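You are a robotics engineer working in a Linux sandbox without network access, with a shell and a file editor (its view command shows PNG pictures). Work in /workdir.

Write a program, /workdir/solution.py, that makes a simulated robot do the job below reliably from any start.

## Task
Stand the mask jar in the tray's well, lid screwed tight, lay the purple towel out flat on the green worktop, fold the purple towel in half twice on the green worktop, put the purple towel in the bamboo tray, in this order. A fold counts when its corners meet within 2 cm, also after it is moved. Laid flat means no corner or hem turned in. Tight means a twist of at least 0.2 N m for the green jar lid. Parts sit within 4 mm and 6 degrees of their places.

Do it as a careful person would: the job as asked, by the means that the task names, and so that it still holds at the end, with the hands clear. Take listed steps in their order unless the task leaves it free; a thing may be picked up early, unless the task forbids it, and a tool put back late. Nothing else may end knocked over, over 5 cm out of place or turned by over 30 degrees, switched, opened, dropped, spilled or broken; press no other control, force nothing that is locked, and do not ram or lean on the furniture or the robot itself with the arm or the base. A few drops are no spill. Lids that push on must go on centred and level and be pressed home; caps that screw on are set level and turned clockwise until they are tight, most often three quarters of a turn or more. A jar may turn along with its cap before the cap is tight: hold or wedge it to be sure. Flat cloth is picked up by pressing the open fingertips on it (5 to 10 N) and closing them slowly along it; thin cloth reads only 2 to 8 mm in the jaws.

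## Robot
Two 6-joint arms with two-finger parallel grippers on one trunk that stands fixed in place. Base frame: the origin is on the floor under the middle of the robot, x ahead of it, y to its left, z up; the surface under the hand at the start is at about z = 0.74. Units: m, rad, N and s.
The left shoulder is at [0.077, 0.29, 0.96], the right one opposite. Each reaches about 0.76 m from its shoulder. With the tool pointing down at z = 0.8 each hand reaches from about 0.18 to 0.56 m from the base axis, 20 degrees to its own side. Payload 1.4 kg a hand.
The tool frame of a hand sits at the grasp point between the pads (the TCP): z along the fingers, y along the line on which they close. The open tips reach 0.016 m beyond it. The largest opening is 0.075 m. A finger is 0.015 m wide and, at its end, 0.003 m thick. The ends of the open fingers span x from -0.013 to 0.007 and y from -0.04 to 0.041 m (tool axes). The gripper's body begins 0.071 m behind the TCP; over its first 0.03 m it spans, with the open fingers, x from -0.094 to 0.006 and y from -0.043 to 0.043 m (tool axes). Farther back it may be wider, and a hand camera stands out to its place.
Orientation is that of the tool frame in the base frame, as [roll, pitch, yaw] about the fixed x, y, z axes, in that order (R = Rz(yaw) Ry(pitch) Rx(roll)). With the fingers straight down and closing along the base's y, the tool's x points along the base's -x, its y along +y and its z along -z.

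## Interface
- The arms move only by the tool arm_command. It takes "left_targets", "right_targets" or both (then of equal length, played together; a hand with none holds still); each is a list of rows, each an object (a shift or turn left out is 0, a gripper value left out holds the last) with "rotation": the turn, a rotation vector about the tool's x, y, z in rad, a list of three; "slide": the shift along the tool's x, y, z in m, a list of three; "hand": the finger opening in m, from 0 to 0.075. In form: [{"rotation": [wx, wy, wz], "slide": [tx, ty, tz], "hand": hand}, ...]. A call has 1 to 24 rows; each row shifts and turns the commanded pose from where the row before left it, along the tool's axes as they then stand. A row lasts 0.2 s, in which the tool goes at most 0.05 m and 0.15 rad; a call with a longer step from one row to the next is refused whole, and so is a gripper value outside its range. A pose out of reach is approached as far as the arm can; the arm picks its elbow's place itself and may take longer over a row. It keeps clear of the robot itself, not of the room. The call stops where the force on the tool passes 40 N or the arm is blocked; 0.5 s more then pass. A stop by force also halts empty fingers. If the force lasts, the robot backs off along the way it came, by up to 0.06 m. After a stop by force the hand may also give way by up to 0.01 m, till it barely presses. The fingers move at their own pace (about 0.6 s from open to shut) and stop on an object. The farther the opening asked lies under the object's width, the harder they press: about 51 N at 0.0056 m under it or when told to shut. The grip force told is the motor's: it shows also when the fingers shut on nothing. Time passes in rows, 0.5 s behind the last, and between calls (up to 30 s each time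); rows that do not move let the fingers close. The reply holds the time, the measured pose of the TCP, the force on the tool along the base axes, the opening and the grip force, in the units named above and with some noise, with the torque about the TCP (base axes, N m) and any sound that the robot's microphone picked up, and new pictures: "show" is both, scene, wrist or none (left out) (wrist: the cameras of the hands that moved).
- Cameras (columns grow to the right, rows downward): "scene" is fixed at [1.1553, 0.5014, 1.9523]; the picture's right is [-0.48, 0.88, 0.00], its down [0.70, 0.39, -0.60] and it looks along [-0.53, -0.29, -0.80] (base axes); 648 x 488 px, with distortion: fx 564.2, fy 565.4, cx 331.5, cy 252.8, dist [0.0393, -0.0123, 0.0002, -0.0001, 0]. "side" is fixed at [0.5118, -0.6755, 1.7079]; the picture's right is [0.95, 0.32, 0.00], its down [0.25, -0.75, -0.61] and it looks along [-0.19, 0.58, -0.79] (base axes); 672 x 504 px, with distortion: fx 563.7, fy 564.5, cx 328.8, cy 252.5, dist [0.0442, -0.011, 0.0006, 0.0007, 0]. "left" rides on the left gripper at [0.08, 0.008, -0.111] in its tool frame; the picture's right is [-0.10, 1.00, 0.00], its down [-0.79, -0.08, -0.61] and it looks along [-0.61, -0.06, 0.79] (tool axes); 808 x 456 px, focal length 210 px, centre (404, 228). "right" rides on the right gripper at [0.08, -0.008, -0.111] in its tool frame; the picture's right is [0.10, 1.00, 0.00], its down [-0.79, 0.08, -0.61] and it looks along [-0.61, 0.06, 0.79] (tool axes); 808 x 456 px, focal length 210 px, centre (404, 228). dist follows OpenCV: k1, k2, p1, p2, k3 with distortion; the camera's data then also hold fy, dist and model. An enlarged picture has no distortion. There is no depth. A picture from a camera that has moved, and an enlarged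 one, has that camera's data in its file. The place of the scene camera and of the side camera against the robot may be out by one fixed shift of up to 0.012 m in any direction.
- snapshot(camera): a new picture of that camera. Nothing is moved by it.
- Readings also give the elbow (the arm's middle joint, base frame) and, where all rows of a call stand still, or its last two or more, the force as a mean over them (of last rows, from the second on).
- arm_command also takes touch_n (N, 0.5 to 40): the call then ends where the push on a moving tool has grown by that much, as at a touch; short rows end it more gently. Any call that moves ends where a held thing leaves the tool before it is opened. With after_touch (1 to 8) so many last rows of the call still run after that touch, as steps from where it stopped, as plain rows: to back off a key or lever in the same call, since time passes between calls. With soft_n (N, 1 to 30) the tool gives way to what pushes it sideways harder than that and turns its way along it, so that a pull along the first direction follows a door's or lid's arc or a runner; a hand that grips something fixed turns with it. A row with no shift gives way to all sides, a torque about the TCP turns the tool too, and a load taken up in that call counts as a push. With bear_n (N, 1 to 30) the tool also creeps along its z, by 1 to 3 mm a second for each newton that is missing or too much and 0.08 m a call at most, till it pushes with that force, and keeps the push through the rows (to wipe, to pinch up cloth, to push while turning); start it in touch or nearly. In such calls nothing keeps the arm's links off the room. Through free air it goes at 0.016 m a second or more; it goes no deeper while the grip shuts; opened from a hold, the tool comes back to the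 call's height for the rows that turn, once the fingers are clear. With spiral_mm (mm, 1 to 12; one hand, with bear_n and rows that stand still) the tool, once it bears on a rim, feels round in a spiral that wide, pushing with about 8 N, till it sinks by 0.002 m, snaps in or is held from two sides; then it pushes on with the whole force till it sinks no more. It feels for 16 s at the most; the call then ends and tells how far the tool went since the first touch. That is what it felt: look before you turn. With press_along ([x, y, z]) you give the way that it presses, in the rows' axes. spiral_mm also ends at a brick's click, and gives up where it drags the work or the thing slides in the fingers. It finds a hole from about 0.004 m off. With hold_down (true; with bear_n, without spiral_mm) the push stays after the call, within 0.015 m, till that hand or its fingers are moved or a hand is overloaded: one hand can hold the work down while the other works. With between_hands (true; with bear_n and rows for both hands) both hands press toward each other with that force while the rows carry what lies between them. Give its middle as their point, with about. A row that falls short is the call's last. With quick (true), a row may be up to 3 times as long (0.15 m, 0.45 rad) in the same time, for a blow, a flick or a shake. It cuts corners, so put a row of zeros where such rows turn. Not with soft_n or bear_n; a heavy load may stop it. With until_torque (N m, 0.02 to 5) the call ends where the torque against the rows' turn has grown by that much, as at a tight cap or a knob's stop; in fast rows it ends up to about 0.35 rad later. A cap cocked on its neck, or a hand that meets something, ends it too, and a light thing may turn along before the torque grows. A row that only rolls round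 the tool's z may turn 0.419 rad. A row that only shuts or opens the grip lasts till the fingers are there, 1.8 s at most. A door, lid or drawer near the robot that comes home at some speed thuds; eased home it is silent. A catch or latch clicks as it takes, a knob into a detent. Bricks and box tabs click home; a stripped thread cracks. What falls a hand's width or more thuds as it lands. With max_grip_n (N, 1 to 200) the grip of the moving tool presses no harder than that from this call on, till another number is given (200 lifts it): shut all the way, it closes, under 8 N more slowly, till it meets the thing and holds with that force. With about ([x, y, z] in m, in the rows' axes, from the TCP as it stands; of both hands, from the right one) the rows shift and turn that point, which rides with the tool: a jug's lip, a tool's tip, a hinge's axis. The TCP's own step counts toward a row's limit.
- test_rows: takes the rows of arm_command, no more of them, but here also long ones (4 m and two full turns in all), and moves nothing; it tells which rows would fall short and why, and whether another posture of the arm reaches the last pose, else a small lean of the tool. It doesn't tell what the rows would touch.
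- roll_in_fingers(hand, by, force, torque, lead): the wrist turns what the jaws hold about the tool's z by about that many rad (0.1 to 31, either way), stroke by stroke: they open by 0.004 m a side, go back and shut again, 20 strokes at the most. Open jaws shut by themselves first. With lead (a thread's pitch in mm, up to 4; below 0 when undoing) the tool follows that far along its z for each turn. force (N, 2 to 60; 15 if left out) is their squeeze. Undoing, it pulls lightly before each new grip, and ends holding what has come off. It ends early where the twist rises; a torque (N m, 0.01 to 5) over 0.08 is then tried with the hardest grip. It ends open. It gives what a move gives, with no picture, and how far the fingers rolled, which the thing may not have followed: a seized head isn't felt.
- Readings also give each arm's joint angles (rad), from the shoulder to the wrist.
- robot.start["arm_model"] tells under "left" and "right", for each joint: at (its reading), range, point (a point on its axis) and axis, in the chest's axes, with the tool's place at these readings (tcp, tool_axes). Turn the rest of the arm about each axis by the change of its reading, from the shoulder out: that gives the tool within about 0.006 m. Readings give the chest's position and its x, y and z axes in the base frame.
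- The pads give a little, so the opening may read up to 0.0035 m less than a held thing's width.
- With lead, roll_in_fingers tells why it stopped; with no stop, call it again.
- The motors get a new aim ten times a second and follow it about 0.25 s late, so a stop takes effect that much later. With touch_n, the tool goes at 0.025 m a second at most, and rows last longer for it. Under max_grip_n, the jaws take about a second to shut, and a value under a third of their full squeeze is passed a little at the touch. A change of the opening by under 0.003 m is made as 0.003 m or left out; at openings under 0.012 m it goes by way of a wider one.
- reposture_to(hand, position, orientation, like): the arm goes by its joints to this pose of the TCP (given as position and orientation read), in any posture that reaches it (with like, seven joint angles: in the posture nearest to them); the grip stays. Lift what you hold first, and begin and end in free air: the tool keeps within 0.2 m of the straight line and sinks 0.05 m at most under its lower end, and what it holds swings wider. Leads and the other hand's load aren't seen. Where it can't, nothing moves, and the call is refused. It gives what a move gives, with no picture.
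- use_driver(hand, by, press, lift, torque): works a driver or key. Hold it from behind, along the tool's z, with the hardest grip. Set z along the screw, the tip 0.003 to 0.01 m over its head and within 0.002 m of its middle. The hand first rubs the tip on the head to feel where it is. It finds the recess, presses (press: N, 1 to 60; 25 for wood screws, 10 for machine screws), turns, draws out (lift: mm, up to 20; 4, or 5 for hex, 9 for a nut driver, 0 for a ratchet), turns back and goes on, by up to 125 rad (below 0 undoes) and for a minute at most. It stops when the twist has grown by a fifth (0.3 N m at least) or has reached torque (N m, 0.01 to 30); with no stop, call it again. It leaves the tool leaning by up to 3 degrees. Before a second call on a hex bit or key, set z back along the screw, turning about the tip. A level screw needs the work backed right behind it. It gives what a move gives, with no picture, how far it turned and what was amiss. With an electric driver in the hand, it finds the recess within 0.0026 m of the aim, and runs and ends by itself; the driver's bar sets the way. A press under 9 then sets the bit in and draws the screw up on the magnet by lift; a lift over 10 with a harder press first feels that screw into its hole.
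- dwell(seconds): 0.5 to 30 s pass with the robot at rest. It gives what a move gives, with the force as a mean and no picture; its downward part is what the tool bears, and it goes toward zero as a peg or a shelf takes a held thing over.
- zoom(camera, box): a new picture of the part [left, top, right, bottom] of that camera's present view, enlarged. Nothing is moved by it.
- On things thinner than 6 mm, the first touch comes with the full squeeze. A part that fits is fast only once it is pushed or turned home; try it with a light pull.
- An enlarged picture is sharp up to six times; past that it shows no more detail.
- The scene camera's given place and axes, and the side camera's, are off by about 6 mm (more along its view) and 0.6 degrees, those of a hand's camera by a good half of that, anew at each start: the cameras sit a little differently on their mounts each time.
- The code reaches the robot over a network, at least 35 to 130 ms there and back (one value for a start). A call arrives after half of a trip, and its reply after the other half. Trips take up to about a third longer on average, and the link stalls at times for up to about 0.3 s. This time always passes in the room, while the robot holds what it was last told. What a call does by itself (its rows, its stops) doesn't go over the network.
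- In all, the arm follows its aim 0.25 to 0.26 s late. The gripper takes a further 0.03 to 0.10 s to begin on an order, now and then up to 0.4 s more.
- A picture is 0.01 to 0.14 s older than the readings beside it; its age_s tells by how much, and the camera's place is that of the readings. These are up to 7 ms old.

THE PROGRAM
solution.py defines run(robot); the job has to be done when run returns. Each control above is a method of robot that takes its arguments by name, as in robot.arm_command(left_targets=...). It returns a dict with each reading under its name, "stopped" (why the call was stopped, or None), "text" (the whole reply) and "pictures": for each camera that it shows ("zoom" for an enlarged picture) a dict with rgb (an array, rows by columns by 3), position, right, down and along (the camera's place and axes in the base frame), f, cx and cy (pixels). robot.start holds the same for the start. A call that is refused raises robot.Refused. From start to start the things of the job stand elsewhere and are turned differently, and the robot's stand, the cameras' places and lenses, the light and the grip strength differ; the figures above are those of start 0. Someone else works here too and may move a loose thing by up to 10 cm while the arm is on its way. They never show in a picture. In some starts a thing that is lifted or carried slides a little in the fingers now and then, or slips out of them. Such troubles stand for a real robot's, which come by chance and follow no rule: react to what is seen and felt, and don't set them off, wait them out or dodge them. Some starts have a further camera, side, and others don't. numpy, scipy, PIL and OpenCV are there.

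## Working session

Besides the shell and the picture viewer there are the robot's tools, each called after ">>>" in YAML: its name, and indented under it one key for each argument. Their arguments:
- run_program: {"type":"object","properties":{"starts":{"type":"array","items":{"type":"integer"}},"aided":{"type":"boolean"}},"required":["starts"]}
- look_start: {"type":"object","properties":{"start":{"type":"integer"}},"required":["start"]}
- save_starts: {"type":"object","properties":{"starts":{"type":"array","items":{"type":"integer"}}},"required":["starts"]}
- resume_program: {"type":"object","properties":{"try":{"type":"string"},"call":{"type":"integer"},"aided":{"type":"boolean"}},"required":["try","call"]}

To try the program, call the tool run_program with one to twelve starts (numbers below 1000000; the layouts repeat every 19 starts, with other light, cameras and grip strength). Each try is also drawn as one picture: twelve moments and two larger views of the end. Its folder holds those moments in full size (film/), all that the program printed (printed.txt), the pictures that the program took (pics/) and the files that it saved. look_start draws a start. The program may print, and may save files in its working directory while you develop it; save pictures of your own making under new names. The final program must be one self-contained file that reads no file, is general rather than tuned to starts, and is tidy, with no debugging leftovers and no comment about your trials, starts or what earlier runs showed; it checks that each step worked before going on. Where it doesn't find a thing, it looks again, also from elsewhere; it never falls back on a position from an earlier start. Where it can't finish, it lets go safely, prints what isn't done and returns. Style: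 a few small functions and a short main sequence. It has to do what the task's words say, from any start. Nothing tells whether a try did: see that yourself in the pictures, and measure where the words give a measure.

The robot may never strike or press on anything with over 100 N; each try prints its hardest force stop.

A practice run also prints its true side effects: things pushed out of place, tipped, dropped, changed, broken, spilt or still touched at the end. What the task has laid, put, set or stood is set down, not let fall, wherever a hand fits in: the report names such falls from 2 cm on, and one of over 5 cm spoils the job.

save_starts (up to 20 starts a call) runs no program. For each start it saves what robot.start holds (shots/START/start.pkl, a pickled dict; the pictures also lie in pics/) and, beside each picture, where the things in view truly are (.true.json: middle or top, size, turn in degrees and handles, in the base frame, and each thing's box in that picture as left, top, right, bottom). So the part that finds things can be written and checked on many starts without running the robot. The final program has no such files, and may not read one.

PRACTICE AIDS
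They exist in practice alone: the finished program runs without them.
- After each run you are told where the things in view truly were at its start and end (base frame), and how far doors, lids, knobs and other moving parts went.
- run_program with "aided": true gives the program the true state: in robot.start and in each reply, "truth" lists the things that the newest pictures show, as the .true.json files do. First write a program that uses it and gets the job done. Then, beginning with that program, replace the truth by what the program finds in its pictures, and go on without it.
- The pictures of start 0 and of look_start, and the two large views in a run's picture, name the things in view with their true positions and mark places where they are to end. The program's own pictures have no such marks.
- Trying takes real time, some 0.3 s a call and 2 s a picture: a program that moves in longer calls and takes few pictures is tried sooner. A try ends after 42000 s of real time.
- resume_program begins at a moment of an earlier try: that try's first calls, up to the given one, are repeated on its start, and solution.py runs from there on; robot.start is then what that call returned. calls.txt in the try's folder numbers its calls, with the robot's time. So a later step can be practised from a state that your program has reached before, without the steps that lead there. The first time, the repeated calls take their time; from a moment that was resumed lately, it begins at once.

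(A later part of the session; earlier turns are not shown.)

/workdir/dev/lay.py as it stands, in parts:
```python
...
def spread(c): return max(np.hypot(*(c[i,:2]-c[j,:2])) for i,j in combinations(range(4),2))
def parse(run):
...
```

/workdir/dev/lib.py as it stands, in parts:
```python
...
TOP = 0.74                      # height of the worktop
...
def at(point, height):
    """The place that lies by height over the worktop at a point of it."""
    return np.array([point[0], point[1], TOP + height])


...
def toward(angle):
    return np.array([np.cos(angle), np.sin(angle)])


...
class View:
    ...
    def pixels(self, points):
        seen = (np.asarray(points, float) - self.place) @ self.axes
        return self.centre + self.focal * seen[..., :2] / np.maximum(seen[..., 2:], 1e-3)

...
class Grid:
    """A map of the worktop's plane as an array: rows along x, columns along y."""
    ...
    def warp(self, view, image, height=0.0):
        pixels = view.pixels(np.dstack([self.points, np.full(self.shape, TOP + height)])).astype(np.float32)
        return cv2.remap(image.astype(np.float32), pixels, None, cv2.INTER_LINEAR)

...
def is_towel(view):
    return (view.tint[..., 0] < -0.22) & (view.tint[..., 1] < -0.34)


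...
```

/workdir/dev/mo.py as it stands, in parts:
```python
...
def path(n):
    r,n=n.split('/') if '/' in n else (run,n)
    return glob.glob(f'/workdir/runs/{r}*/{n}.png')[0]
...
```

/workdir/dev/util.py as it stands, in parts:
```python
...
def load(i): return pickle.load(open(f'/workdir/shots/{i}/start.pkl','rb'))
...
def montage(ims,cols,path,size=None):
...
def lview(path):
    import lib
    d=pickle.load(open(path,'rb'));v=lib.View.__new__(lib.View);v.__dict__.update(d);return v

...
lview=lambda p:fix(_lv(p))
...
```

View /workdir/pics/m.png

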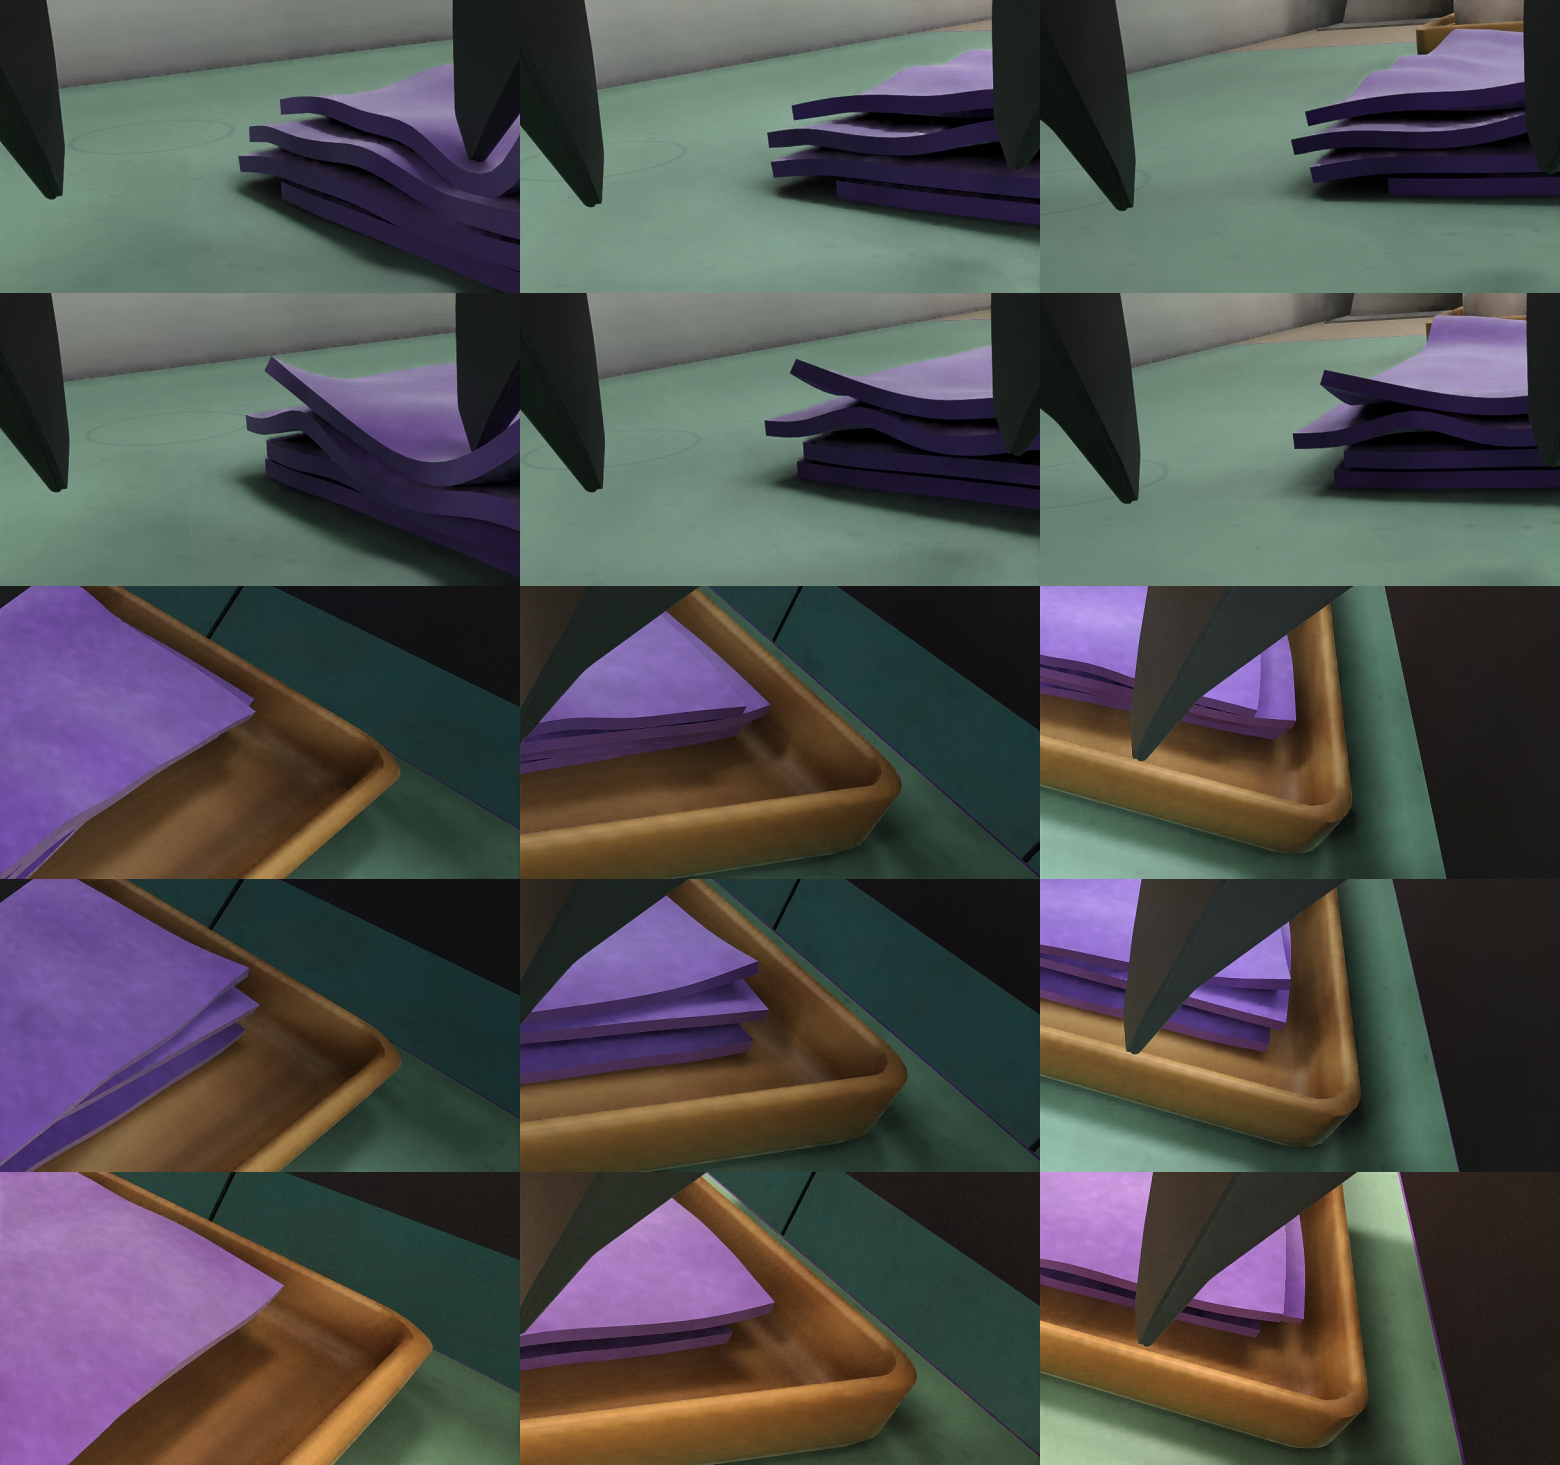

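```bash
cd /workdir/dev; grep -A12 "LAY IN" ../runs/114_start24/dev.txt | cut -c1-190 | head -30; grep -A12 "LAY IN" ../runs/114_start30/dev.txt | cut -c1-190 | head -14; cat harness.py | head -120
```

```text
316 LAY IN [[212, -297, 8], [211, -295, 14], [212, -290, 21], [226, -284, 26]]
320 WALL at [213, -263] along [4, 4, 3, -11] across [3, 1, -1, -2] z [8, 14, 23, 25] spread 15
322 WALL at [214, -288] along [3, 4, 4, -10] across [4, 2, -1, -4] z [8, 14, 21, 26] spread 15
324 LAY SQ [[209, -292, 8], [208, -290, 14], [209, -287, 20], [222, -283, 26]]
327 shape 0.256 [[209 -287 20] [222 -283 26] [209 -292 8] [208 -290 14]] open 0.25 top 40
331 WALL at [186, -292] along [3, 3, 3, -10] across [3, 2, -1, -5] z [8, 14, 21, 26] spread 15
333 WALL at [192, -292] along [3, 4, 3, -11] across [4, 2, -1, -5] z [8, 14, 20, 26] spread 17
335 LAY SQ2 [[189, -296, 8], [188, -294, 14], [189, -291, 20], [202, -287, 26]]
338 shape 0.262 [[189 -291 20] [202 -287 26] [189 -296 8] [188 -294 14]] open 0.25 top 41
size [148.2 224.1]
350 PARAMS 0 {'y': 0.008, 'slack': 0.004, 'c1': 0.135, 'c2': 0.219, 'over': 0.007, 'land': 0.009}
353 shape 0.231 [[189 -291 20] [202 -287 26] [189 -296 8] [188 -294 14]] open 0.25 top 41
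356 pinch r [325 -330 32] [-0.0 -0.01 0.01] Fz 10.9 gap 9.4
--
641 LAY IN [[210, -280, 9], [208, -294, 14], [209, -281, 19], [210, -292, 32]]
645 WALL at [209, -263] along [-1, 0, 3, -2] across [0, -4, 7, -4] z [31, 19, 14, 9] spread 12
647 WALL at [210, -290] along [-1, 0, 2, -1] across [3, -5, 7, -6] z [31, 19, 14, 9] spread 13
649 LAY SQ [[211, -283, 9], [208, -297, 14], [209, -285, 19], [211, -292, 31]]
652 shape 0.260 [[208 -297 14] [211 -283 9] [211 -292 31] [209 -285 19]] open 0.25 top 50
656 WALL at [184, -292] along [-1, 0, 2, -1] across [3, -5, 7, -6] z [32, 19, 14, 9] spread 13
658 WALL at [195, -289] along [-2, 1, 2, -1] across [3, -4, 8, -6] z [32, 19, 14, 9] spread 14
660 LAY SQ2 [[196, -283, 9], [193, -297, 14], [194, -285, 19], [196, -292, 31]]
663 shape 0.262 [[193 -297 14] [196 -283 9] [196 -292 31] [194 -285 19]] open 0.26 top 50
size [154.5 222. ]
675 PARAMS 1 {'y': 0.008, 'slack': 0.001, 'c1': 0.137, 'c2': 0.219, 'over': 0.007, 'land': 0.009}
678 shape 0.232 [[193 -297 14] [196 -283 9] [196 -292 31] [194 -285 19]] open 0.26 top 50
681 pinch r [351 -324 32] [0.0 -0.0 0.0] Fz 10.1 gap 4.3
--
926 LAY IN [[205, -276, 9], [203, -293, 16], [201, -287, 23], [214, -281, 32]]
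930 WALL at [208, -257] along [4, -9, 2, 3] across [0, -4, -3, 6] z [23, 31, 9, 16] spread 16
364 LAY IN [[211, -348, 8], [211, -361, 14], [202, -353, 19], [214, -335, 23]]
368 WALL at [211, -318] along [-1, -1, 8, -7] across [-3, 7, 0, -3] z [8, 14, 19, 23] spread 15
370 WALL at [208, -340] along [0, 0, 8, -7] across [-3, 10, 4, -12] z [8, 14, 19, 21] spread 23
372 LAY SQ [[208, -337, 8], [208, -350, 14], [199, -343, 19], [215, -327, 21]]
375 shape 0.262 [[199 -343 19] [215 -327 21] [208 -337 8] [208 -350 14]] open 0.27 top 45
379 WALL at [182, -346] along [0, 0, 5, -6] across [-3, 11, 4, -12] z [8, 14, 19, 20] spread 24
381 WALL at [193, -341] along [-1, 1, 8, -8] across [-2, 10, 4, -12] z [8, 14, 20, 21] spread 24
383 LAY SQ2 [[193, -339, 8], [192, -352, 14], [185, -346, 20], [200, -329, 21]]
386 shape 0.265 [[185 -346 20] [200 -329 21] [193 -339 8] [192 -352 14]] open 0.27 top 46
size [149.1 229.5]
398 PARAMS 1 {'y': 0.008, 'slack': 0.001, 'c1': 0.137, 'c2': 0.219, 'over': 0.007, 'land': 0.009}
401 shape 0.231 [[185 -346 20] [200 -329 21] [193 -339 8] [192 -352 14]] open 0.27 top 46
404 pinch r [362 -389 32] [-0.0 -0.0 -0.0] Fz 8.1 gap 3.8
--


import pickle, os, time
np.set_printoptions(suppress=True, precision=1, linewidth=200)
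OUT = open('dev.txt', 'w')
def say(*a):
    print(*a, file=OUT, flush=True)
class Counting:
    def __init__(s, r): s.watch = 0; s.r = r; s.n = 0; s.truth = {}; s.note(r.start)
    def note(s, reply):
        for t in reply.get('truth') or []: s.truth[t['name']] = t
    def __getattr__(s, k):
        f = getattr(s.r, k)
        if k in ('start', 'Refused'): return f
        def g(**kw):
            if k=='arm_command' and 'show' not in kw and getattr(s,'watch',0): kw['show']='wrist'
            s.n += 1; reply = f(**kw); s.note(reply)
            odd = [l[:300] for l in reply['text'].split('\n') if not l.startswith(('left_', 'right_', 'chest', 't:', 'left joints allow', 'right joints allow', 'stops so far', 'picture'))]
            if odd and k not in ('snapshot', 'zoom', 'test_rows'): say('  !', s.n, k, odd)
            return reply
        return g
def save_state(b, **extra):
    st = dict(arms=[{k: v for k, v in a.__dict__.items() if k not in('reply','load')} for a in b.arms], top=b.worktop.numbers, n=b.robot.n, truth=b.robot.truth,
              extra={**getattr(b, 'extra', {}), **extra}, model=b.start0, job={k:getattr(b,k) for k in('tight','tried','folds','closed','troubled')}, tray=b.tray.__dict__)
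    b.extra = st['extra']
    pickle.dump(st, open(f'state_{b.robot.n}.pkl', 'wb')); pass
def begin(robot, state=None):
    r = Counting(robot)
    if state is None:
        b = Body(r); b.start0 = {k: v for k, v in robot.start.items() if k != 'pictures'}; b.views = survey(b)
        keep_all('views',b.views)
        T = r.truth; c = T.get('green worktop', {}).get('top'); w = b.worktop
        b.extra = {}
        if c:
            mid = np.array([w.far - .305 - .003, (w.left + w.right) / 2 + .001]); b.extra['gauge'] = (np.array(c[:2]), mid, w.numbers[0])
        save_state(b); return b
    st = pickle.load(open(state, 'rb')); b = Body.__new__(Body); b.robot = r; r.n = st['n']; r.truth = {**st['truth'], **r.truth}
    b.left, b.right = b.arms = Arm.__new__(Arm), Arm.__new__(Arm)
    for a, d in zip(b.arms, st['arms']): a.__dict__.update(d)
    b.worktop = Worktop(st['top']); b.extra = st['extra']; b.start0 = st['model']; b.reply = robot.start
    if 'left_position' in robot.start: b.take(robot.start)
    b.troubled=False;b.tried=[(0,0)]
    b.__dict__.update(st.get('job') or dict(tight=b.extra.get('tight',True),tried=[],folds=0,closed=np.pi))
    if 'tray' in st: b.tray=Tray.__new__(Tray);b.tray.__dict__.update(st['tray'])
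    return b
def mine(b, p):
    c, mid, yaw = b.extra['gauge']; p = np.array(p, float); out = p.copy()
    out[..., :2] = (p[..., :2] - c + mid) @ turn([0, 0, yaw])[:2, :2].T; return out
def true_of(b, name, key='centre'): return mine(b, b.robot.truth[name][key])
def keep(name, v):
    d = dict(rgb=v.rgb, focal=v.focal, centre=v.centre, place=v.place, axes=v.axes, colour=v.arm.colour, arm=v.arm.side if v.arm else None)
    pickle.dump(d, open(name + '.view', 'wb'))
def tell(b, arm, tag=''):
    r = b.reply; s = arm.side
    say(b.robot.n, tag, 't', r['t'], 'p', (arm.pose[0] - TOP * UP) * 1e3, 'F', r.get(s + '_mean force', r[s + '_wrist_force']), 'Tq', r[s + '_wrist_torque'], 'gap', r[s + '_finger_gap'], r[s + '_grip_force'], 'miss', (arm.measured[0] - arm.aim[0]) * 1e3)
def box(c,r,h): return np.array([[c[0]+i*r,c[1]+j*r,TOP+k*h] for i in(-1,1) for j in(-1,1) for k in(0,1)])
def towel(b,tag=''):
    t=b.robot.truth['purple towel'];c=mine(b,t['own_corners'])
    say('   towel',tag,((c-TOP*UP)*1e3).round().astype(int).tolist(),'top',round(t['top_z']-TOP,3),'open',t['lies_open'],'sides',norm(c-np.roll(c,-1,0))*1e3,{k:v for k,v in t.items() if k not in('name','centre','corners','top_z','own_corners','lies_open','box')})
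    return c
def shot(b,name,cam='scene'):
    r=b.robot.snapshot(camera=cam);cv2.imwrite(name+'.png',r['pictures'][cam]['rgb'][...,::-1])
def pinch0(b,spots,opening=.04,depth=.004,rows=5):
    b.move({a:[(at(p,.06),F)] for a,(p,F) in spots.items()},hand=opening,rest=0)
    b.move({a:[(at(p,.03),F),(at(p,depth),F)] for a,(p,F) in spots.items()},rest=2,step=.015)
    for a in spots: tell(b,a,'pressed')
    b.send({a:[{'hand':h} for h in np.linspace(opening,0,rows+1)[1:].tolist()]+[{}] for a in spots},show='wrist')
    for a in spots: tell(b,a,'shut')
def depth(a,p,force): return force*norm(np.array(p[:2])-a.points[1][:2])**2/60
def pinch1(b,spots,opening=.05,force=8,layers=1,grip=30,above=.06):
    h=.018+.003*layers
    b.move({a:[(at(p,above),F)] for a,(p,F) in spots.items()},hand=opening,rest=0)
    b.move({a:[(at(p,h+.012),F),(at(p,h-depth(a,p,force)),F)] for a,(p,F) in spots.items()},rest=1,step=.015)
    for a in spots: tell(b,a,'pressed')
    b.send({a:[{'hand':0},{}] for a in spots},max_grip_n=grip)
    for a in spots: tell(b,a,'shut')
def fold1(b,c):
    L,R=b.arms;far={R:c[1,:2],L:c[2,:2]}
    P={a:far[a]+[-.033,-a.sign*.014] for a in b.arms}
    F=lambda a:facing(-a.sign*np.pi/2)
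    pinch1(b,{a:(P[a],F(a)) for a in b.arms},opening=.045)
    yc=(P[L][1]+P[R][1])/2
    def both(*path,**k): return b.move({a:[(at([x if x else P[a][0],yc+a.sign*.208 if x else P[a][1]],h),F(a)) for x,h in path] for a in b.arms},**k)
    both((0,.04),(.48,.2),(.52,.31),step=.03,rest=2)
    both((.44,.26),(.31,.13),step=.03,rest=1);shot(b,'f1a');c=towel(b)
    free={R:c[0,:2],L:c[3,:2]}
    def fin(*path,**k): return b.move({a:[(at(free[a]+[dx,-a.sign*.011],h),F(a)) for dx,h in path] for a in b.arms},**k)
    fin((-.11,.105),(-.065,.06),(-.048,.035),(-.048,.012),step=.02);shot(b,'f1b');towel(b);tell(b,L);tell(b,R)
    fin((-.014,.012),step=.006,hand=(.004,.07));tell(b,L);tell(b,R)
    fin((-.014,.06),(-.06,.16));shot(b,'f1c');return towel(b,'FOLD1')
def spread(c): return "spread %.0f"%(max(norm(c[i,:2]-c[j,:2]) for i in range(4) for j in range(i))*1e3)
def purple(v): return norm(v.tint-[-.54,-.78])<.35
def rect_of(b,views,h=.008):
    g=Grid();m=largest(g.share(views,lambda v:purple(v)&(v.beside_hand()>0),h)[0]>.3)
    r=cv2.minAreaRect((g.points[m]*1e3).astype(np.float32));p=cv2.boxPoints(r)/1e3
    say('rect',(p*1e3).round().tolist());return p
def scoop_pose(arm,point,way,tilt,h,opening=OPEN,flip=1):
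    F=facing(heading(way)-flip*np.pi/2,0,flip*tilt)
    low=-np.sign(F[2,1])
    return at(point,h)-F@[0,low*(opening/2+.003),TIP],F
def crease_pose(pin,way,gap,tilt,h,flip=1):
    F=facing(heading(way)-flip*np.pi/2,0,flip*tilt)
    return at(pin,h)-F@[0,flip*(gap/2+.0015),TIP],F
def crease_grip(b,arm,e,way,D=.05,t0=.15,t1=.15,force=7,flip=1,n=14):
    pin=e+D*way;h=.012-depth(arm,pin,force)
    b.go(arm,crease_pose(pin,way,OPEN,t0,.07,flip),hand=OPEN,rest=0)
    b.go(arm,crease_pose(pin,way,OPEN,t0,.035,flip),crease_pose(pin,way,OPEN,t0,h,flip),step=.012);tell(b,arm,'pressed')
    gaps=np.linspace(OPEN,.018,n+1)[1:]
    rows,arm.aim=arm.rows_to([crease_pose(pin,way,g,t,h,flip) for g,t in zip(gaps,np.linspace(t0,t1,n+1)[1:])])
    for r,g in zip(rows,gaps): r['hand']=float(g)
    b.send({arm:rows});tell(b,arm,'narrow')
    b.send({arm:[{'hand':0},{}]},max_grip_n=30);tell(b,arm,'shut')
def pattern(b,u,tag=''):
    t=b.robot.truth['purple towel'];c=mine(b,t['own_corners']);d=(c[:,:2]-c[:,:2].mean(0))*1e3;u=toward(u)
    say('   ',tag,'at',(c.mean(0)[:2]*1e3).round(),'along',(d@u).round(),'across',(d@[-u[1],u[0]]).round(),'z',((c[:,2]-TOP)*1e3).round(),spread(c),'top',round(t['top_z']-TOP,3))
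    return c
def stack(b,u,tag='',order=(1,0,3,2)):
    t=b.robot.truth['purple towel'];c=mine(b,t['own_corners'])[list(order)];d=(c[:,:2]-c[:,:2].mean(0))*1e3;u=toward(u);I=lambda a:np.round(a).astype(int).tolist()
    say(tag,'at',I(c.mean(0)[:2]*1e3),'along',I(d@u),'across',I(d@[-u[1],u[0]]),'z',I((c[:,2]-TOP)*1e3),spread(c))
    return c
```

```bash
cd /workdir/dev; cat > e2.py <<'E'
from lay import *
np.set_printoptions(linewidth=200,precision=1,suppress=True)
C=[c for c in parse('114') if 'SQ2' in c]
for c in C:
    L=[l for l in open(f"/workdir/runs/{c['d']}/dev.txt") if ' WALL ' in l and c['nIN']<int(l.split()[0])<c['nSQ2']]
    o=[]
    for l in L:
        g=[np.array(ast.literal_eval(x)) for x in re.findall(r'\[[^\]]*\]',l)];o.append((g[0]-c['IN'][:,:2].mean(0).round().astype(int),int(l.split()[-1]),g[3]))
    print(c['d'][9:],c['n'],round(spread(c['IN'])),*[f"{a} {b}" for a,b,_ in o],o[0][2])
E
python3 e2.py; grep -n "def trace" -A75 harness.py | cut -c1-260 | tail -60
```

```text
0 316 31 [ 3 33] 27 [3 8] 28 [-15   4] 29 [-12   5] 29 [14  8 21 15]
8 137 23 [ 2 36] 22 [ 2 10] 23 [-24   9] 23 [-21   7] 23 [ 8 14 18 26]
8 333 19 [-1 31] 16 [ 1 10] 20 [-26   8] 20 [-17   6] 19 [23 17 14  8]
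12 203 16 [-1 22] 18 [-1 -3] 16 [-28  -4] 13 [-21  -7] 16 [ 8 13 23 30]
12 697 29 [-2 20] 23 [ 3 -7] 31 [-19  -7] 31 [-7 -6] 31 [19 28  8 14]
13 141 28 [ 1 30] 29 [1 4] 29 [-21   4] 27 [-10   2] 29 [15 11 31 17]
16 226 18 [-1 36] 18 [ 0 11] 17 [-27  11] 17 [-22   6] 18 [ 8 17 18 27]
17 156 21 [-1 36] 18 [1 4] 18 [-23   7] 17 [-12   6] 18 [ 8 14 21 35]
17 439 45 [-3 18] 27 [-2  0] 43 [-28   0] 43 [-11   3] 44 [17 13 10 11]
17 687 23 [-4 32] 22 [-5 -1] 23 [-28   2] 18 [-9  7] 23 [ 9 14 18 27]
18 173 17 [-4 25] 19 [-2 -3] 20 [-29  -3] 18 [-18  -3] 19 [11 15 20 32]
18 369 26 [-1 39] 23 [-5  7] 24 [-26   5] 23 [-15   5] 25 [28 20 14  8]
18 594 23 [-2 29] 27 [0 0] 24 [-26   0] 23 [-13   0] 23 [ 8 14 20 43]
21 308 22 [ 2 27] 22 [ 1 -2] 22 [-16  -5] 22 [-16  -5] 23 [12  8 25 12]
22 356 37 [ 3 19] 26 [ 5 -1] 35 [-19  -3] 34 [-10  -5] 34 [16  8  8 13]
24 136 19 [-2 29] 15 [-1  4] 15 [-29   0] 15 [-23   0] 17 [ 8 14 23 25]
24 350 14 [ 0 24] 12 [ 1 -3] 13 [-25  -5] 13 [-14  -2] 14 [31 19 14  9]
24 675 17 [ 2 27] 16 [ 4 -7] 16 [-20  -9] 14 [-13  -7] 17 [23 31  9 16]
25 292 35 [ 2 33] 26 [-2  9] 33 [-27   8] 34 [-17  10] 34 [14 10  8 22]
30 156 26 [ 1 31] 15 [-2  9] 23 [-28   3] 24 [-17   8] 24 [ 8 14 19 23]
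30 398 26 [ 5 31] 18 [1 9] 23 [-26   1] 23 [-18   4] 24 [25 17 14  8]
30 621 16 [ 2 27] 15 [-2 -1] 17 [-28  -7] 17 [-16  -1] 17 [16  9 33 16]
238-    say('   TRUE',tag,'lid-jar',(l-j)*1e3,'jar',j*1e3,'tilt',T['green jar lid']['tilt'],T['mask jar']['tilt'])
239-
240-def zshot(b,name,lo=(.15,-.25,0),hi=(.6,.3,.4),cam='scene'):
241-    p=b.start0.get('cams',{}).get(cam) if 0 else None
242-    if 'cam' not in TR: TR['cam']=b.robot.snapshot(camera=cam)['pictures'][cam]
243-    p=TR['cam'];X=np.array([[x,y,TOP+z] for x in(lo[0],hi[0]) for y in(lo[1],hi[1]) for z in(lo[2],hi[2])])-p['position']
244-    u=np.c_[p['cx']+p['f']*(X@p['right'])/(X@p['along']),p['cy']+p['f']*(X@p['down'])/(X@p['along'])]
245-    H,W=p['rgb'].shape[:2];m=(u.min(0)+u.max(0))/2;h=min(1,max(np.ptp(u,axis=0)/[W,H]))*np.array([W,H])/2;m=np.clip(m,h,[W,H]-h)
246-    r=b.robot.zoom(camera=cam,box=[int(v) for v in(*(m-h),*(m+h))]);cv2.imwrite(name+'.png',r['pictures']['zoom']['rgb'][...,::-1]);say(b.robot.n,name,tw(b),'gaps %.1f %.1f'%(b.left.gap*1e3,b.right.gap*1e3))
247-_trace=trace
248:def trace(*a):
249-    try: _trace(*a)
250-    except Exception as e: say('TRACE ERROR',a[0],repr(e))
251-def fresh(b):
252-    b.robot.snapshot(camera='scene');return mine(b,b.robot.truth['purple towel']['own_corners'])
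253-def pairs(b,tag):
254-    c=fresh(b);o=np.argsort(c[:,1]);I=lambda a:np.round(a*1e3).astype(int).tolist();out=[]
255-    top=TR.get('top',[0,3])
256-    for p in (o[:2],o[2:]):
257-        p=sorted(p,key=lambda k:k in top);out+=[I(c[p[1],:2]-c[p[0],:2]),'z',I(c[p,2]-TOP)]
258-    say(b.robot.n,tag,'top-bottom R/L',*out,'at',I(c[o[0],:2]),I(c[o[3],:2]))
259-def stack2(b,tag):
260-    c=fresh(b);t=b.robot.truth['purple towel'];u=heading(c[:,:2].mean(0)-mine(b,t['centre'])[:2])-.57
261-    u=np.round(u/(np.pi/2)+(.0))*np.pi/2 if abs(wrap(4*u))<1.2 else u
262-    stack(b,heading(c[:,:2].mean(0)-mine(b,t['centre'])[:2])+.57 if TR.get('free') else np.round((heading(c[:,:2].mean(0)-mine(b,t['centre'])[:2])+.57)/(np.pi/2))*np.pi/2,f'{b.robot.n} {tag}',(2,3,0,1))
263-_trace2=trace
264:def trace(tag,*a):
265-    b=TR['b']
266-    try:
267-        if tag=='corner':
268-            v,tip,h=a;I=v.rgb.copy();p=v.pixels(at(tip,h));cv2.circle(I,(int(p[0]+.5),int(p[1]+.5)),3,(255,255,0),-1);cv2.imwrite(f'c{b.robot.n}.png',I[::-1,::-1,::-1]);keep(f'c{b.robot.n}',v);pickle.dump((tip,mine(b,b.robot.truth['purple towel']['own_corn
269-            if 'purple towel' in b.robot.truth:
270-                c=mine(b,b.robot.truth['purple towel']['own_corners'])[:,:2];d=(tip-c)*1e3
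271-                say(b.robot.n,'corner',v.arm.side[0],np.round(tip*1e3),'seen-true',[(k,*np.round(d[k],1).tolist()) for k in range(4) if norm(d[k])<45])
272-        elif tag=='look': v=look(b,a[0],[at(a[1]+.06*c,.01) for c in CORNERS]);keep(f'l{b.robot.n}',v);cv2.imwrite(f'l{b.robot.n}.png',v.rgb[::-1,::-1,::-1])
273-        elif tag=='pairs': pairs(b,a[0])
274-        elif tag=='stack': stack2(b,a[0])
275-        else: _trace2(tag,*a)
276-    except Exception as e: say('TRACE ERROR',tag,repr(e))
277-_trace3=trace
278:def trace(tag,*a):
279-    b=TR['b']
280-    if tag=='pic':
281-        p=a[0].pose[0];zshot(b,f'p{b.robot.n}',(p[0]-.08,p[1]-.07,0),(p[0]+.08,p[1]+.12,.08))
282-    else: _trace3(tag,*a)
283-_trace4=trace
284:def trace(tag,*a):
285-    b=TR['b']
286-    if tag=='beyond':
287-        v=a[1];cv2.imwrite(f'l{b.robot.n}.png',v.rgb[::-1,::-1,::-1]);keep(f'l{b.robot.n}',v);out=''
288-        if 'purple towel' in b.robot.truth: c=mine(b,b.robot.truth['purple towel']['own_corners']);out='true %.1f'%((c[:2,0].max()-c[2:,0].max())*1e3)
289-        say(b.robot.n,'beyond %.1f'%(a[0]*1e3),out)
290-    else: _trace4(tag,*a)
291-
292-_trace5=trace
293:def trace(tag,*a):
294-    b=TR['b']
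295-    if tag=='bite':
296-        v=a[-1];cv2.imwrite(f'b{b.robot.n}.png',v.rgb[::-1,::-1,::-1]);keep(f'b{b.robot.n}',v);_trace5(tag,np.array(a[:-1]),tips_place(b.right),b.right,tw(b))
297-    else: _trace5(tag,*a)
```

```bash
cd /workdir/dev; cat > ck.py <<'E'
from util import *
import lib,glob,os
from lay import *
def sets(run='114'):
    out=[]
    for d in sorted(glob.glob(f'/workdir/runs/{run}_start*'),key=lambda s:int(s.split('start')[1])):
        ns=sorted(int(os.path.basename(f)[3:-5]) for f in glob.glob(d+'/f2_*.view'));g=[]
        for n in ns:
            if g and n-g[-1][-1]<12: g[-1].append(n)
            else: g.append([n])
        for k in g: out.append((d.split('/')[-1]+'@%d'%k[0],[lview(f'{d}/f2_{n}.view') for n in k],*pickle.load(open(f'{d}/f2_{k[-1]}.true','rb'))))
    return out
if __name__=='__main__':
    S=sets();print(len(S),[len(s[1]) for s in S]);ims=[]
    for name,vs,c,T in S[int(sys.argv[1]):int(sys.argv[2])]:
        for v in vs:
            I=(255*(v.rgb/255)**.6).astype(np.uint8)
            for p in v.pixels(T): cv2.circle(I,(int(p[0]),int(p[1])),3,(255,255,0),-1)
            m=v.pixels(lib.at(c,.017)).astype(int);I=cv2.getRectSubPix(I,(400,240),(float(m[0]),float(m[1])));ims.append(I[::-1,::-1])
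    montage(ims,6,'/workdir/pics/m.png',size=(300,180))
E
python3 ck.py 0 22
```

```text
22 [3, 3, 3, 3, 3, 3, 3, 3, 3, 3, 3, 3, 3, 3, 3, 3, 3, 3, 3, 3, 3, 3]
```

View /workdir/pics/m.png

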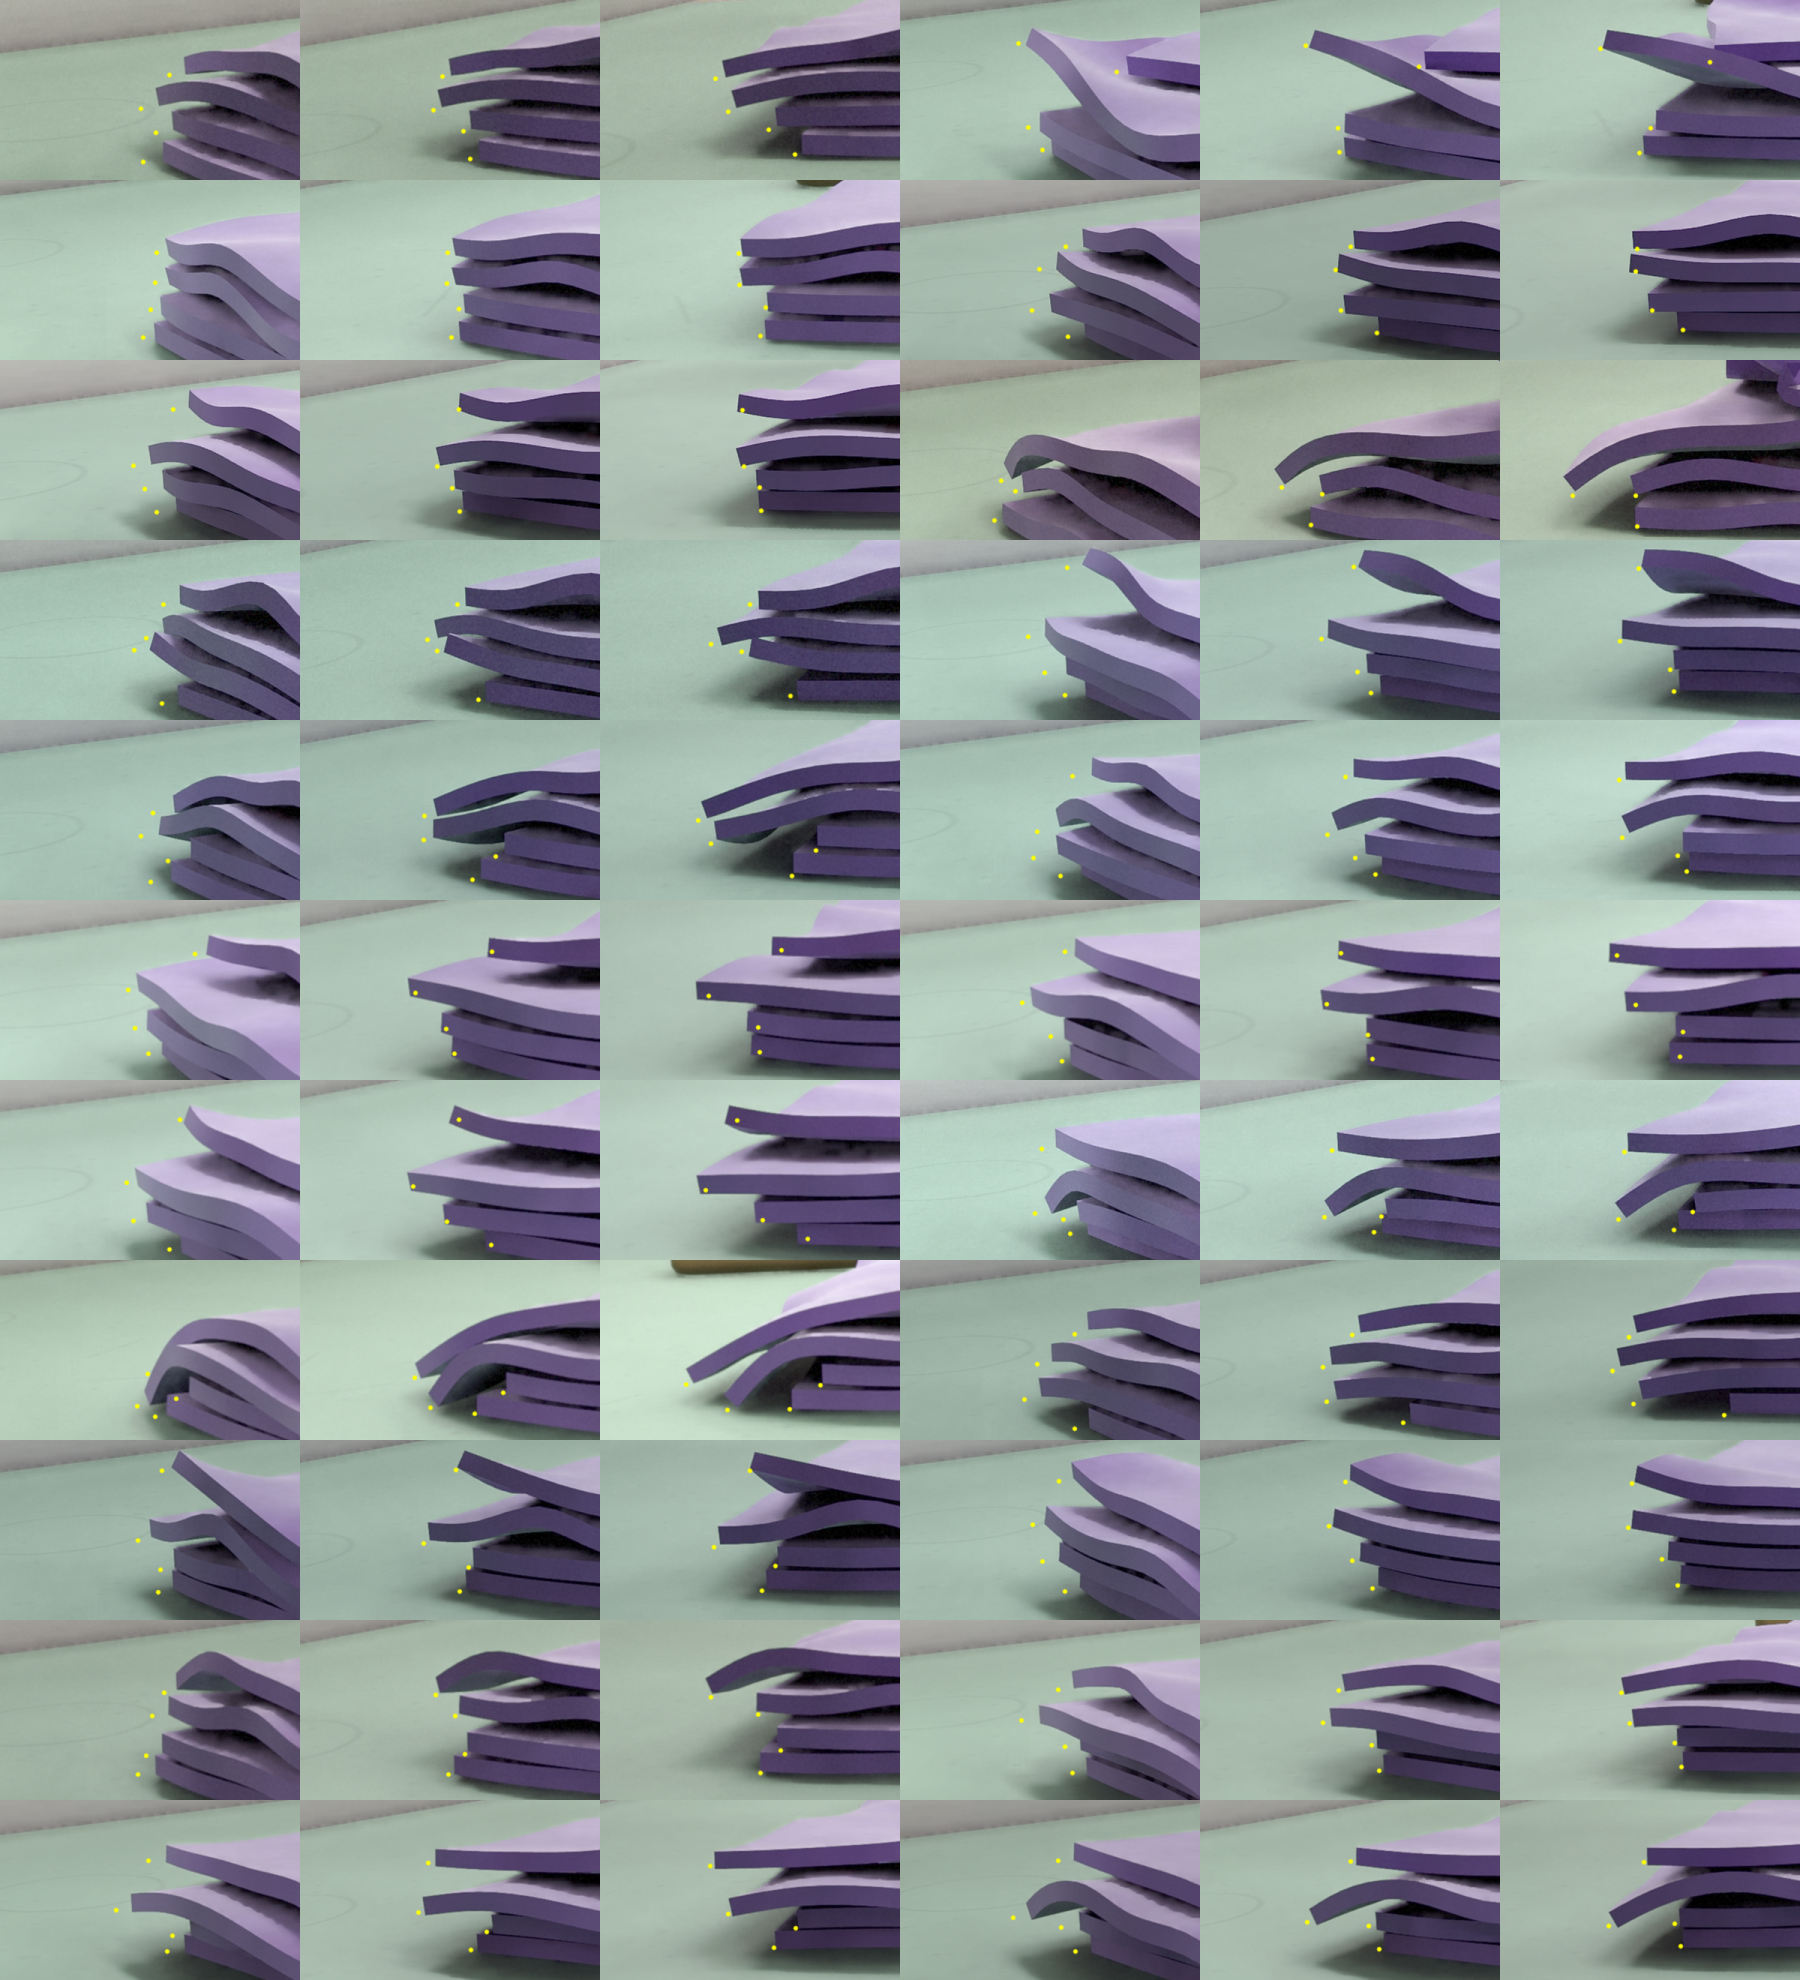

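```bash
cd /workdir/dev; grep -n "def is_towel" -A8 parts/*.py; cat > ck2.py <<'E'
from ck import *
from lib import *
np.set_printoptions(linewidth=200,precision=1,suppress=True)
def tips4(views,point,way=np.pi/4,show=None):
    grid,heights=Grid(point-0.04,point+0.04,0.0008),np.arange(0,0.04,0.001)
    masks=[ndimage.binary_opening(is_towel(v)) for v in views]
    solid=np.array([np.min([grid.warp(v,m,h) for v,m in zip(views,masks)],0)>0.5 for h in heights])
    solid=ndimage.binary_erosion(solid,np.ones((3,1,1)))
    reach=np.where(solid,(grid.points-point)@toward(way),-0.06).reshape(len(heights),-1)
    far=reach.max(1)
    lv=max(((a,b,c,d) for a in range(1,6) for b in range(a+5,15) for c in range(b+5,30) for d in range(c+5,40)),key=lambda l:far[list(l)].sum())
    if show is not None: show+=masks
    return np.array([grid.points.reshape(-1,2)[reach[l]>far[l]-0.0008].mean(0) for l in lv]),lv,far
if __name__=='__main__':
  ims=[]
  for name,vs,c,T in sets():
    M=[];p,lv,far=tips4(vs,c,show=M);e=(p-T[:,:2])*1e3;e-=np.median(e,0)
    print(name[9:],lv,np.round((T[:,2]-TOP)*1e3).astype(int),np.round(e).astype(int).tolist(),'%.0f %.0f'%(spread(p)*1e3,spread(T)*1e3))
    for v,m in zip(vs,M):
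        q=v.pixels(at(c,.017));ims.append(cv2.getRectSubPix(m.astype(np.uint8)*255,(400,240),(float(q[0]),float(q[1])))[::-1,::-1])
  montage(ims,9,'/workdir/pics/m.png',size=(170,100))
E
time python3 ck2.py
```

```text
parts/c_things.py:26:def is_towel(view):
parts/c_things.py-27-    return (view.tint[..., 0] < -0.22) & (view.tint[..., 1] < -0.34)
parts/c_things.py-28-
parts/c_things.py-29-
parts/c_things.py-30-class Round:
parts/c_things.py-31-    """A round thing: the height at which it is held, and its circular edges as radius, height and the colour inside.
parts/c_things.py-32-    It may be tipped about its middle, and lie by lift above the worktop."""
parts/c_things.py-33-
parts/c_things.py-34-    def __init__(self, name, level, circles, hollow=False, tipped=(0, 0, 0), lift=0.0):
0@511 (5, 10, 15, 20) [ 4  8 12 18] [[0, 0], [0, 0], [1, 0], [-1, 0]] 30 31
8@272 (3, 8, 13, 28) [ 3 10 27 21] [[-1, -3], [1, -5], [-19, 3], [20, 10]] 19 25
8@533 (3, 9, 14, 21) [ 3  9 13 20] [[0, 1], [1, 0], [0, 0], [0, 0]] 11 11
12@362 (5, 10, 17, 22) [ 3  9 17 21] [[8, -7], [0, 0], [0, 0], [0, 0]] 15 15
12@1033 (5, 10, 15, 26) [ 3  9 14 25] [[0, 0], [0, 0], [1, 0], [0, 0]] 13 14
13@403 (1, 6, 11, 16) [ 4  9  8 43] [[1, -12], [-6, 4], [-1, -4], [24, 32]] 23 48
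16@331 (4, 11, 16, 23) [ 3 13 13 22] [[0, 0], [1, -4], [-4, 1], [0, 0]] 17 21
17@378 (3, 9, 14, 19) [ 3  9 15 30] [[0, 0], [0, 0], [4, -7], [-9, 15]] 19 16
17@626 (4, 10, 15, 20) [ 4  9  9 13] [[-2, 3], [23, -3], [2, -3], [-19, 6]] 28 33
17@888 (5, 13, 18, 23) [ 4  9 11 22] [[0, 0], [16, -9], [-14, 5], [0, 0]] 24 28
18@308 (3, 9, 14, 19) [ 4 10 16 24] [[-2, 0], [-2, 0], [2, -7], [5, 13]] 19 17
18@528 (2, 13, 18, 23) [ 3  9 15 23] [[0, 0], [11, -2], [-9, 4], [0, 0]] 26 22
18@750 (5, 10, 15, 25) [ 3  8 13 26] [[6, -2], [13, -13], [-9, 2], [-6, 4]] 17 22
21@500 (3, 8, 13, 22) [ 3  8  6 21] [[0, -1], [18, -1], [-7, 2], [0, 1]] 13 18
22@617 (5, 10, 15, 20) [4 9 3 7] [[7, 2], [25, -5], [-7, -2], [-32, 10]] 21 39
24@284 (5, 10, 15, 21) [ 3  6 12 18] [[24, -8], [-3, 1], [0, 0], [0, 0]] 20 30
24@609 (5, 13, 18, 31) [ 3  9 13 30] [[0, 0], [17, -7], [-9, 4], [0, 0]] 15 15
24@894 (5, 12, 19, 28) [ 4 11 18 27] [[0, 0], [-1, 0], [0, 1], [0, 0]] 14 13
25@476 (4, 9, 17, 22) [ 4  9 16 18] [[0, 0], [1, 0], [0, 0], [-3, 1]] 22 26
30@332 (3, 12, 17, 22) [ 3  9 15 20] [[0, 0], [13, -6], [-5, 1], [0, 0]] 19 17
30@554 (3, 12, 17, 22) [ 3  8 13 22] [[0, -2], [15, 2], [-13, 5], [0, -2]] 29 23
30@859 (3, 11, 16, 24) [ 3  9 10 23] [[7, -14], [7, 4], [-18, 1], [-7, -1]] 26 17
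real	0m2.226s
user	0m2.240s
sys	0m0.150s
```

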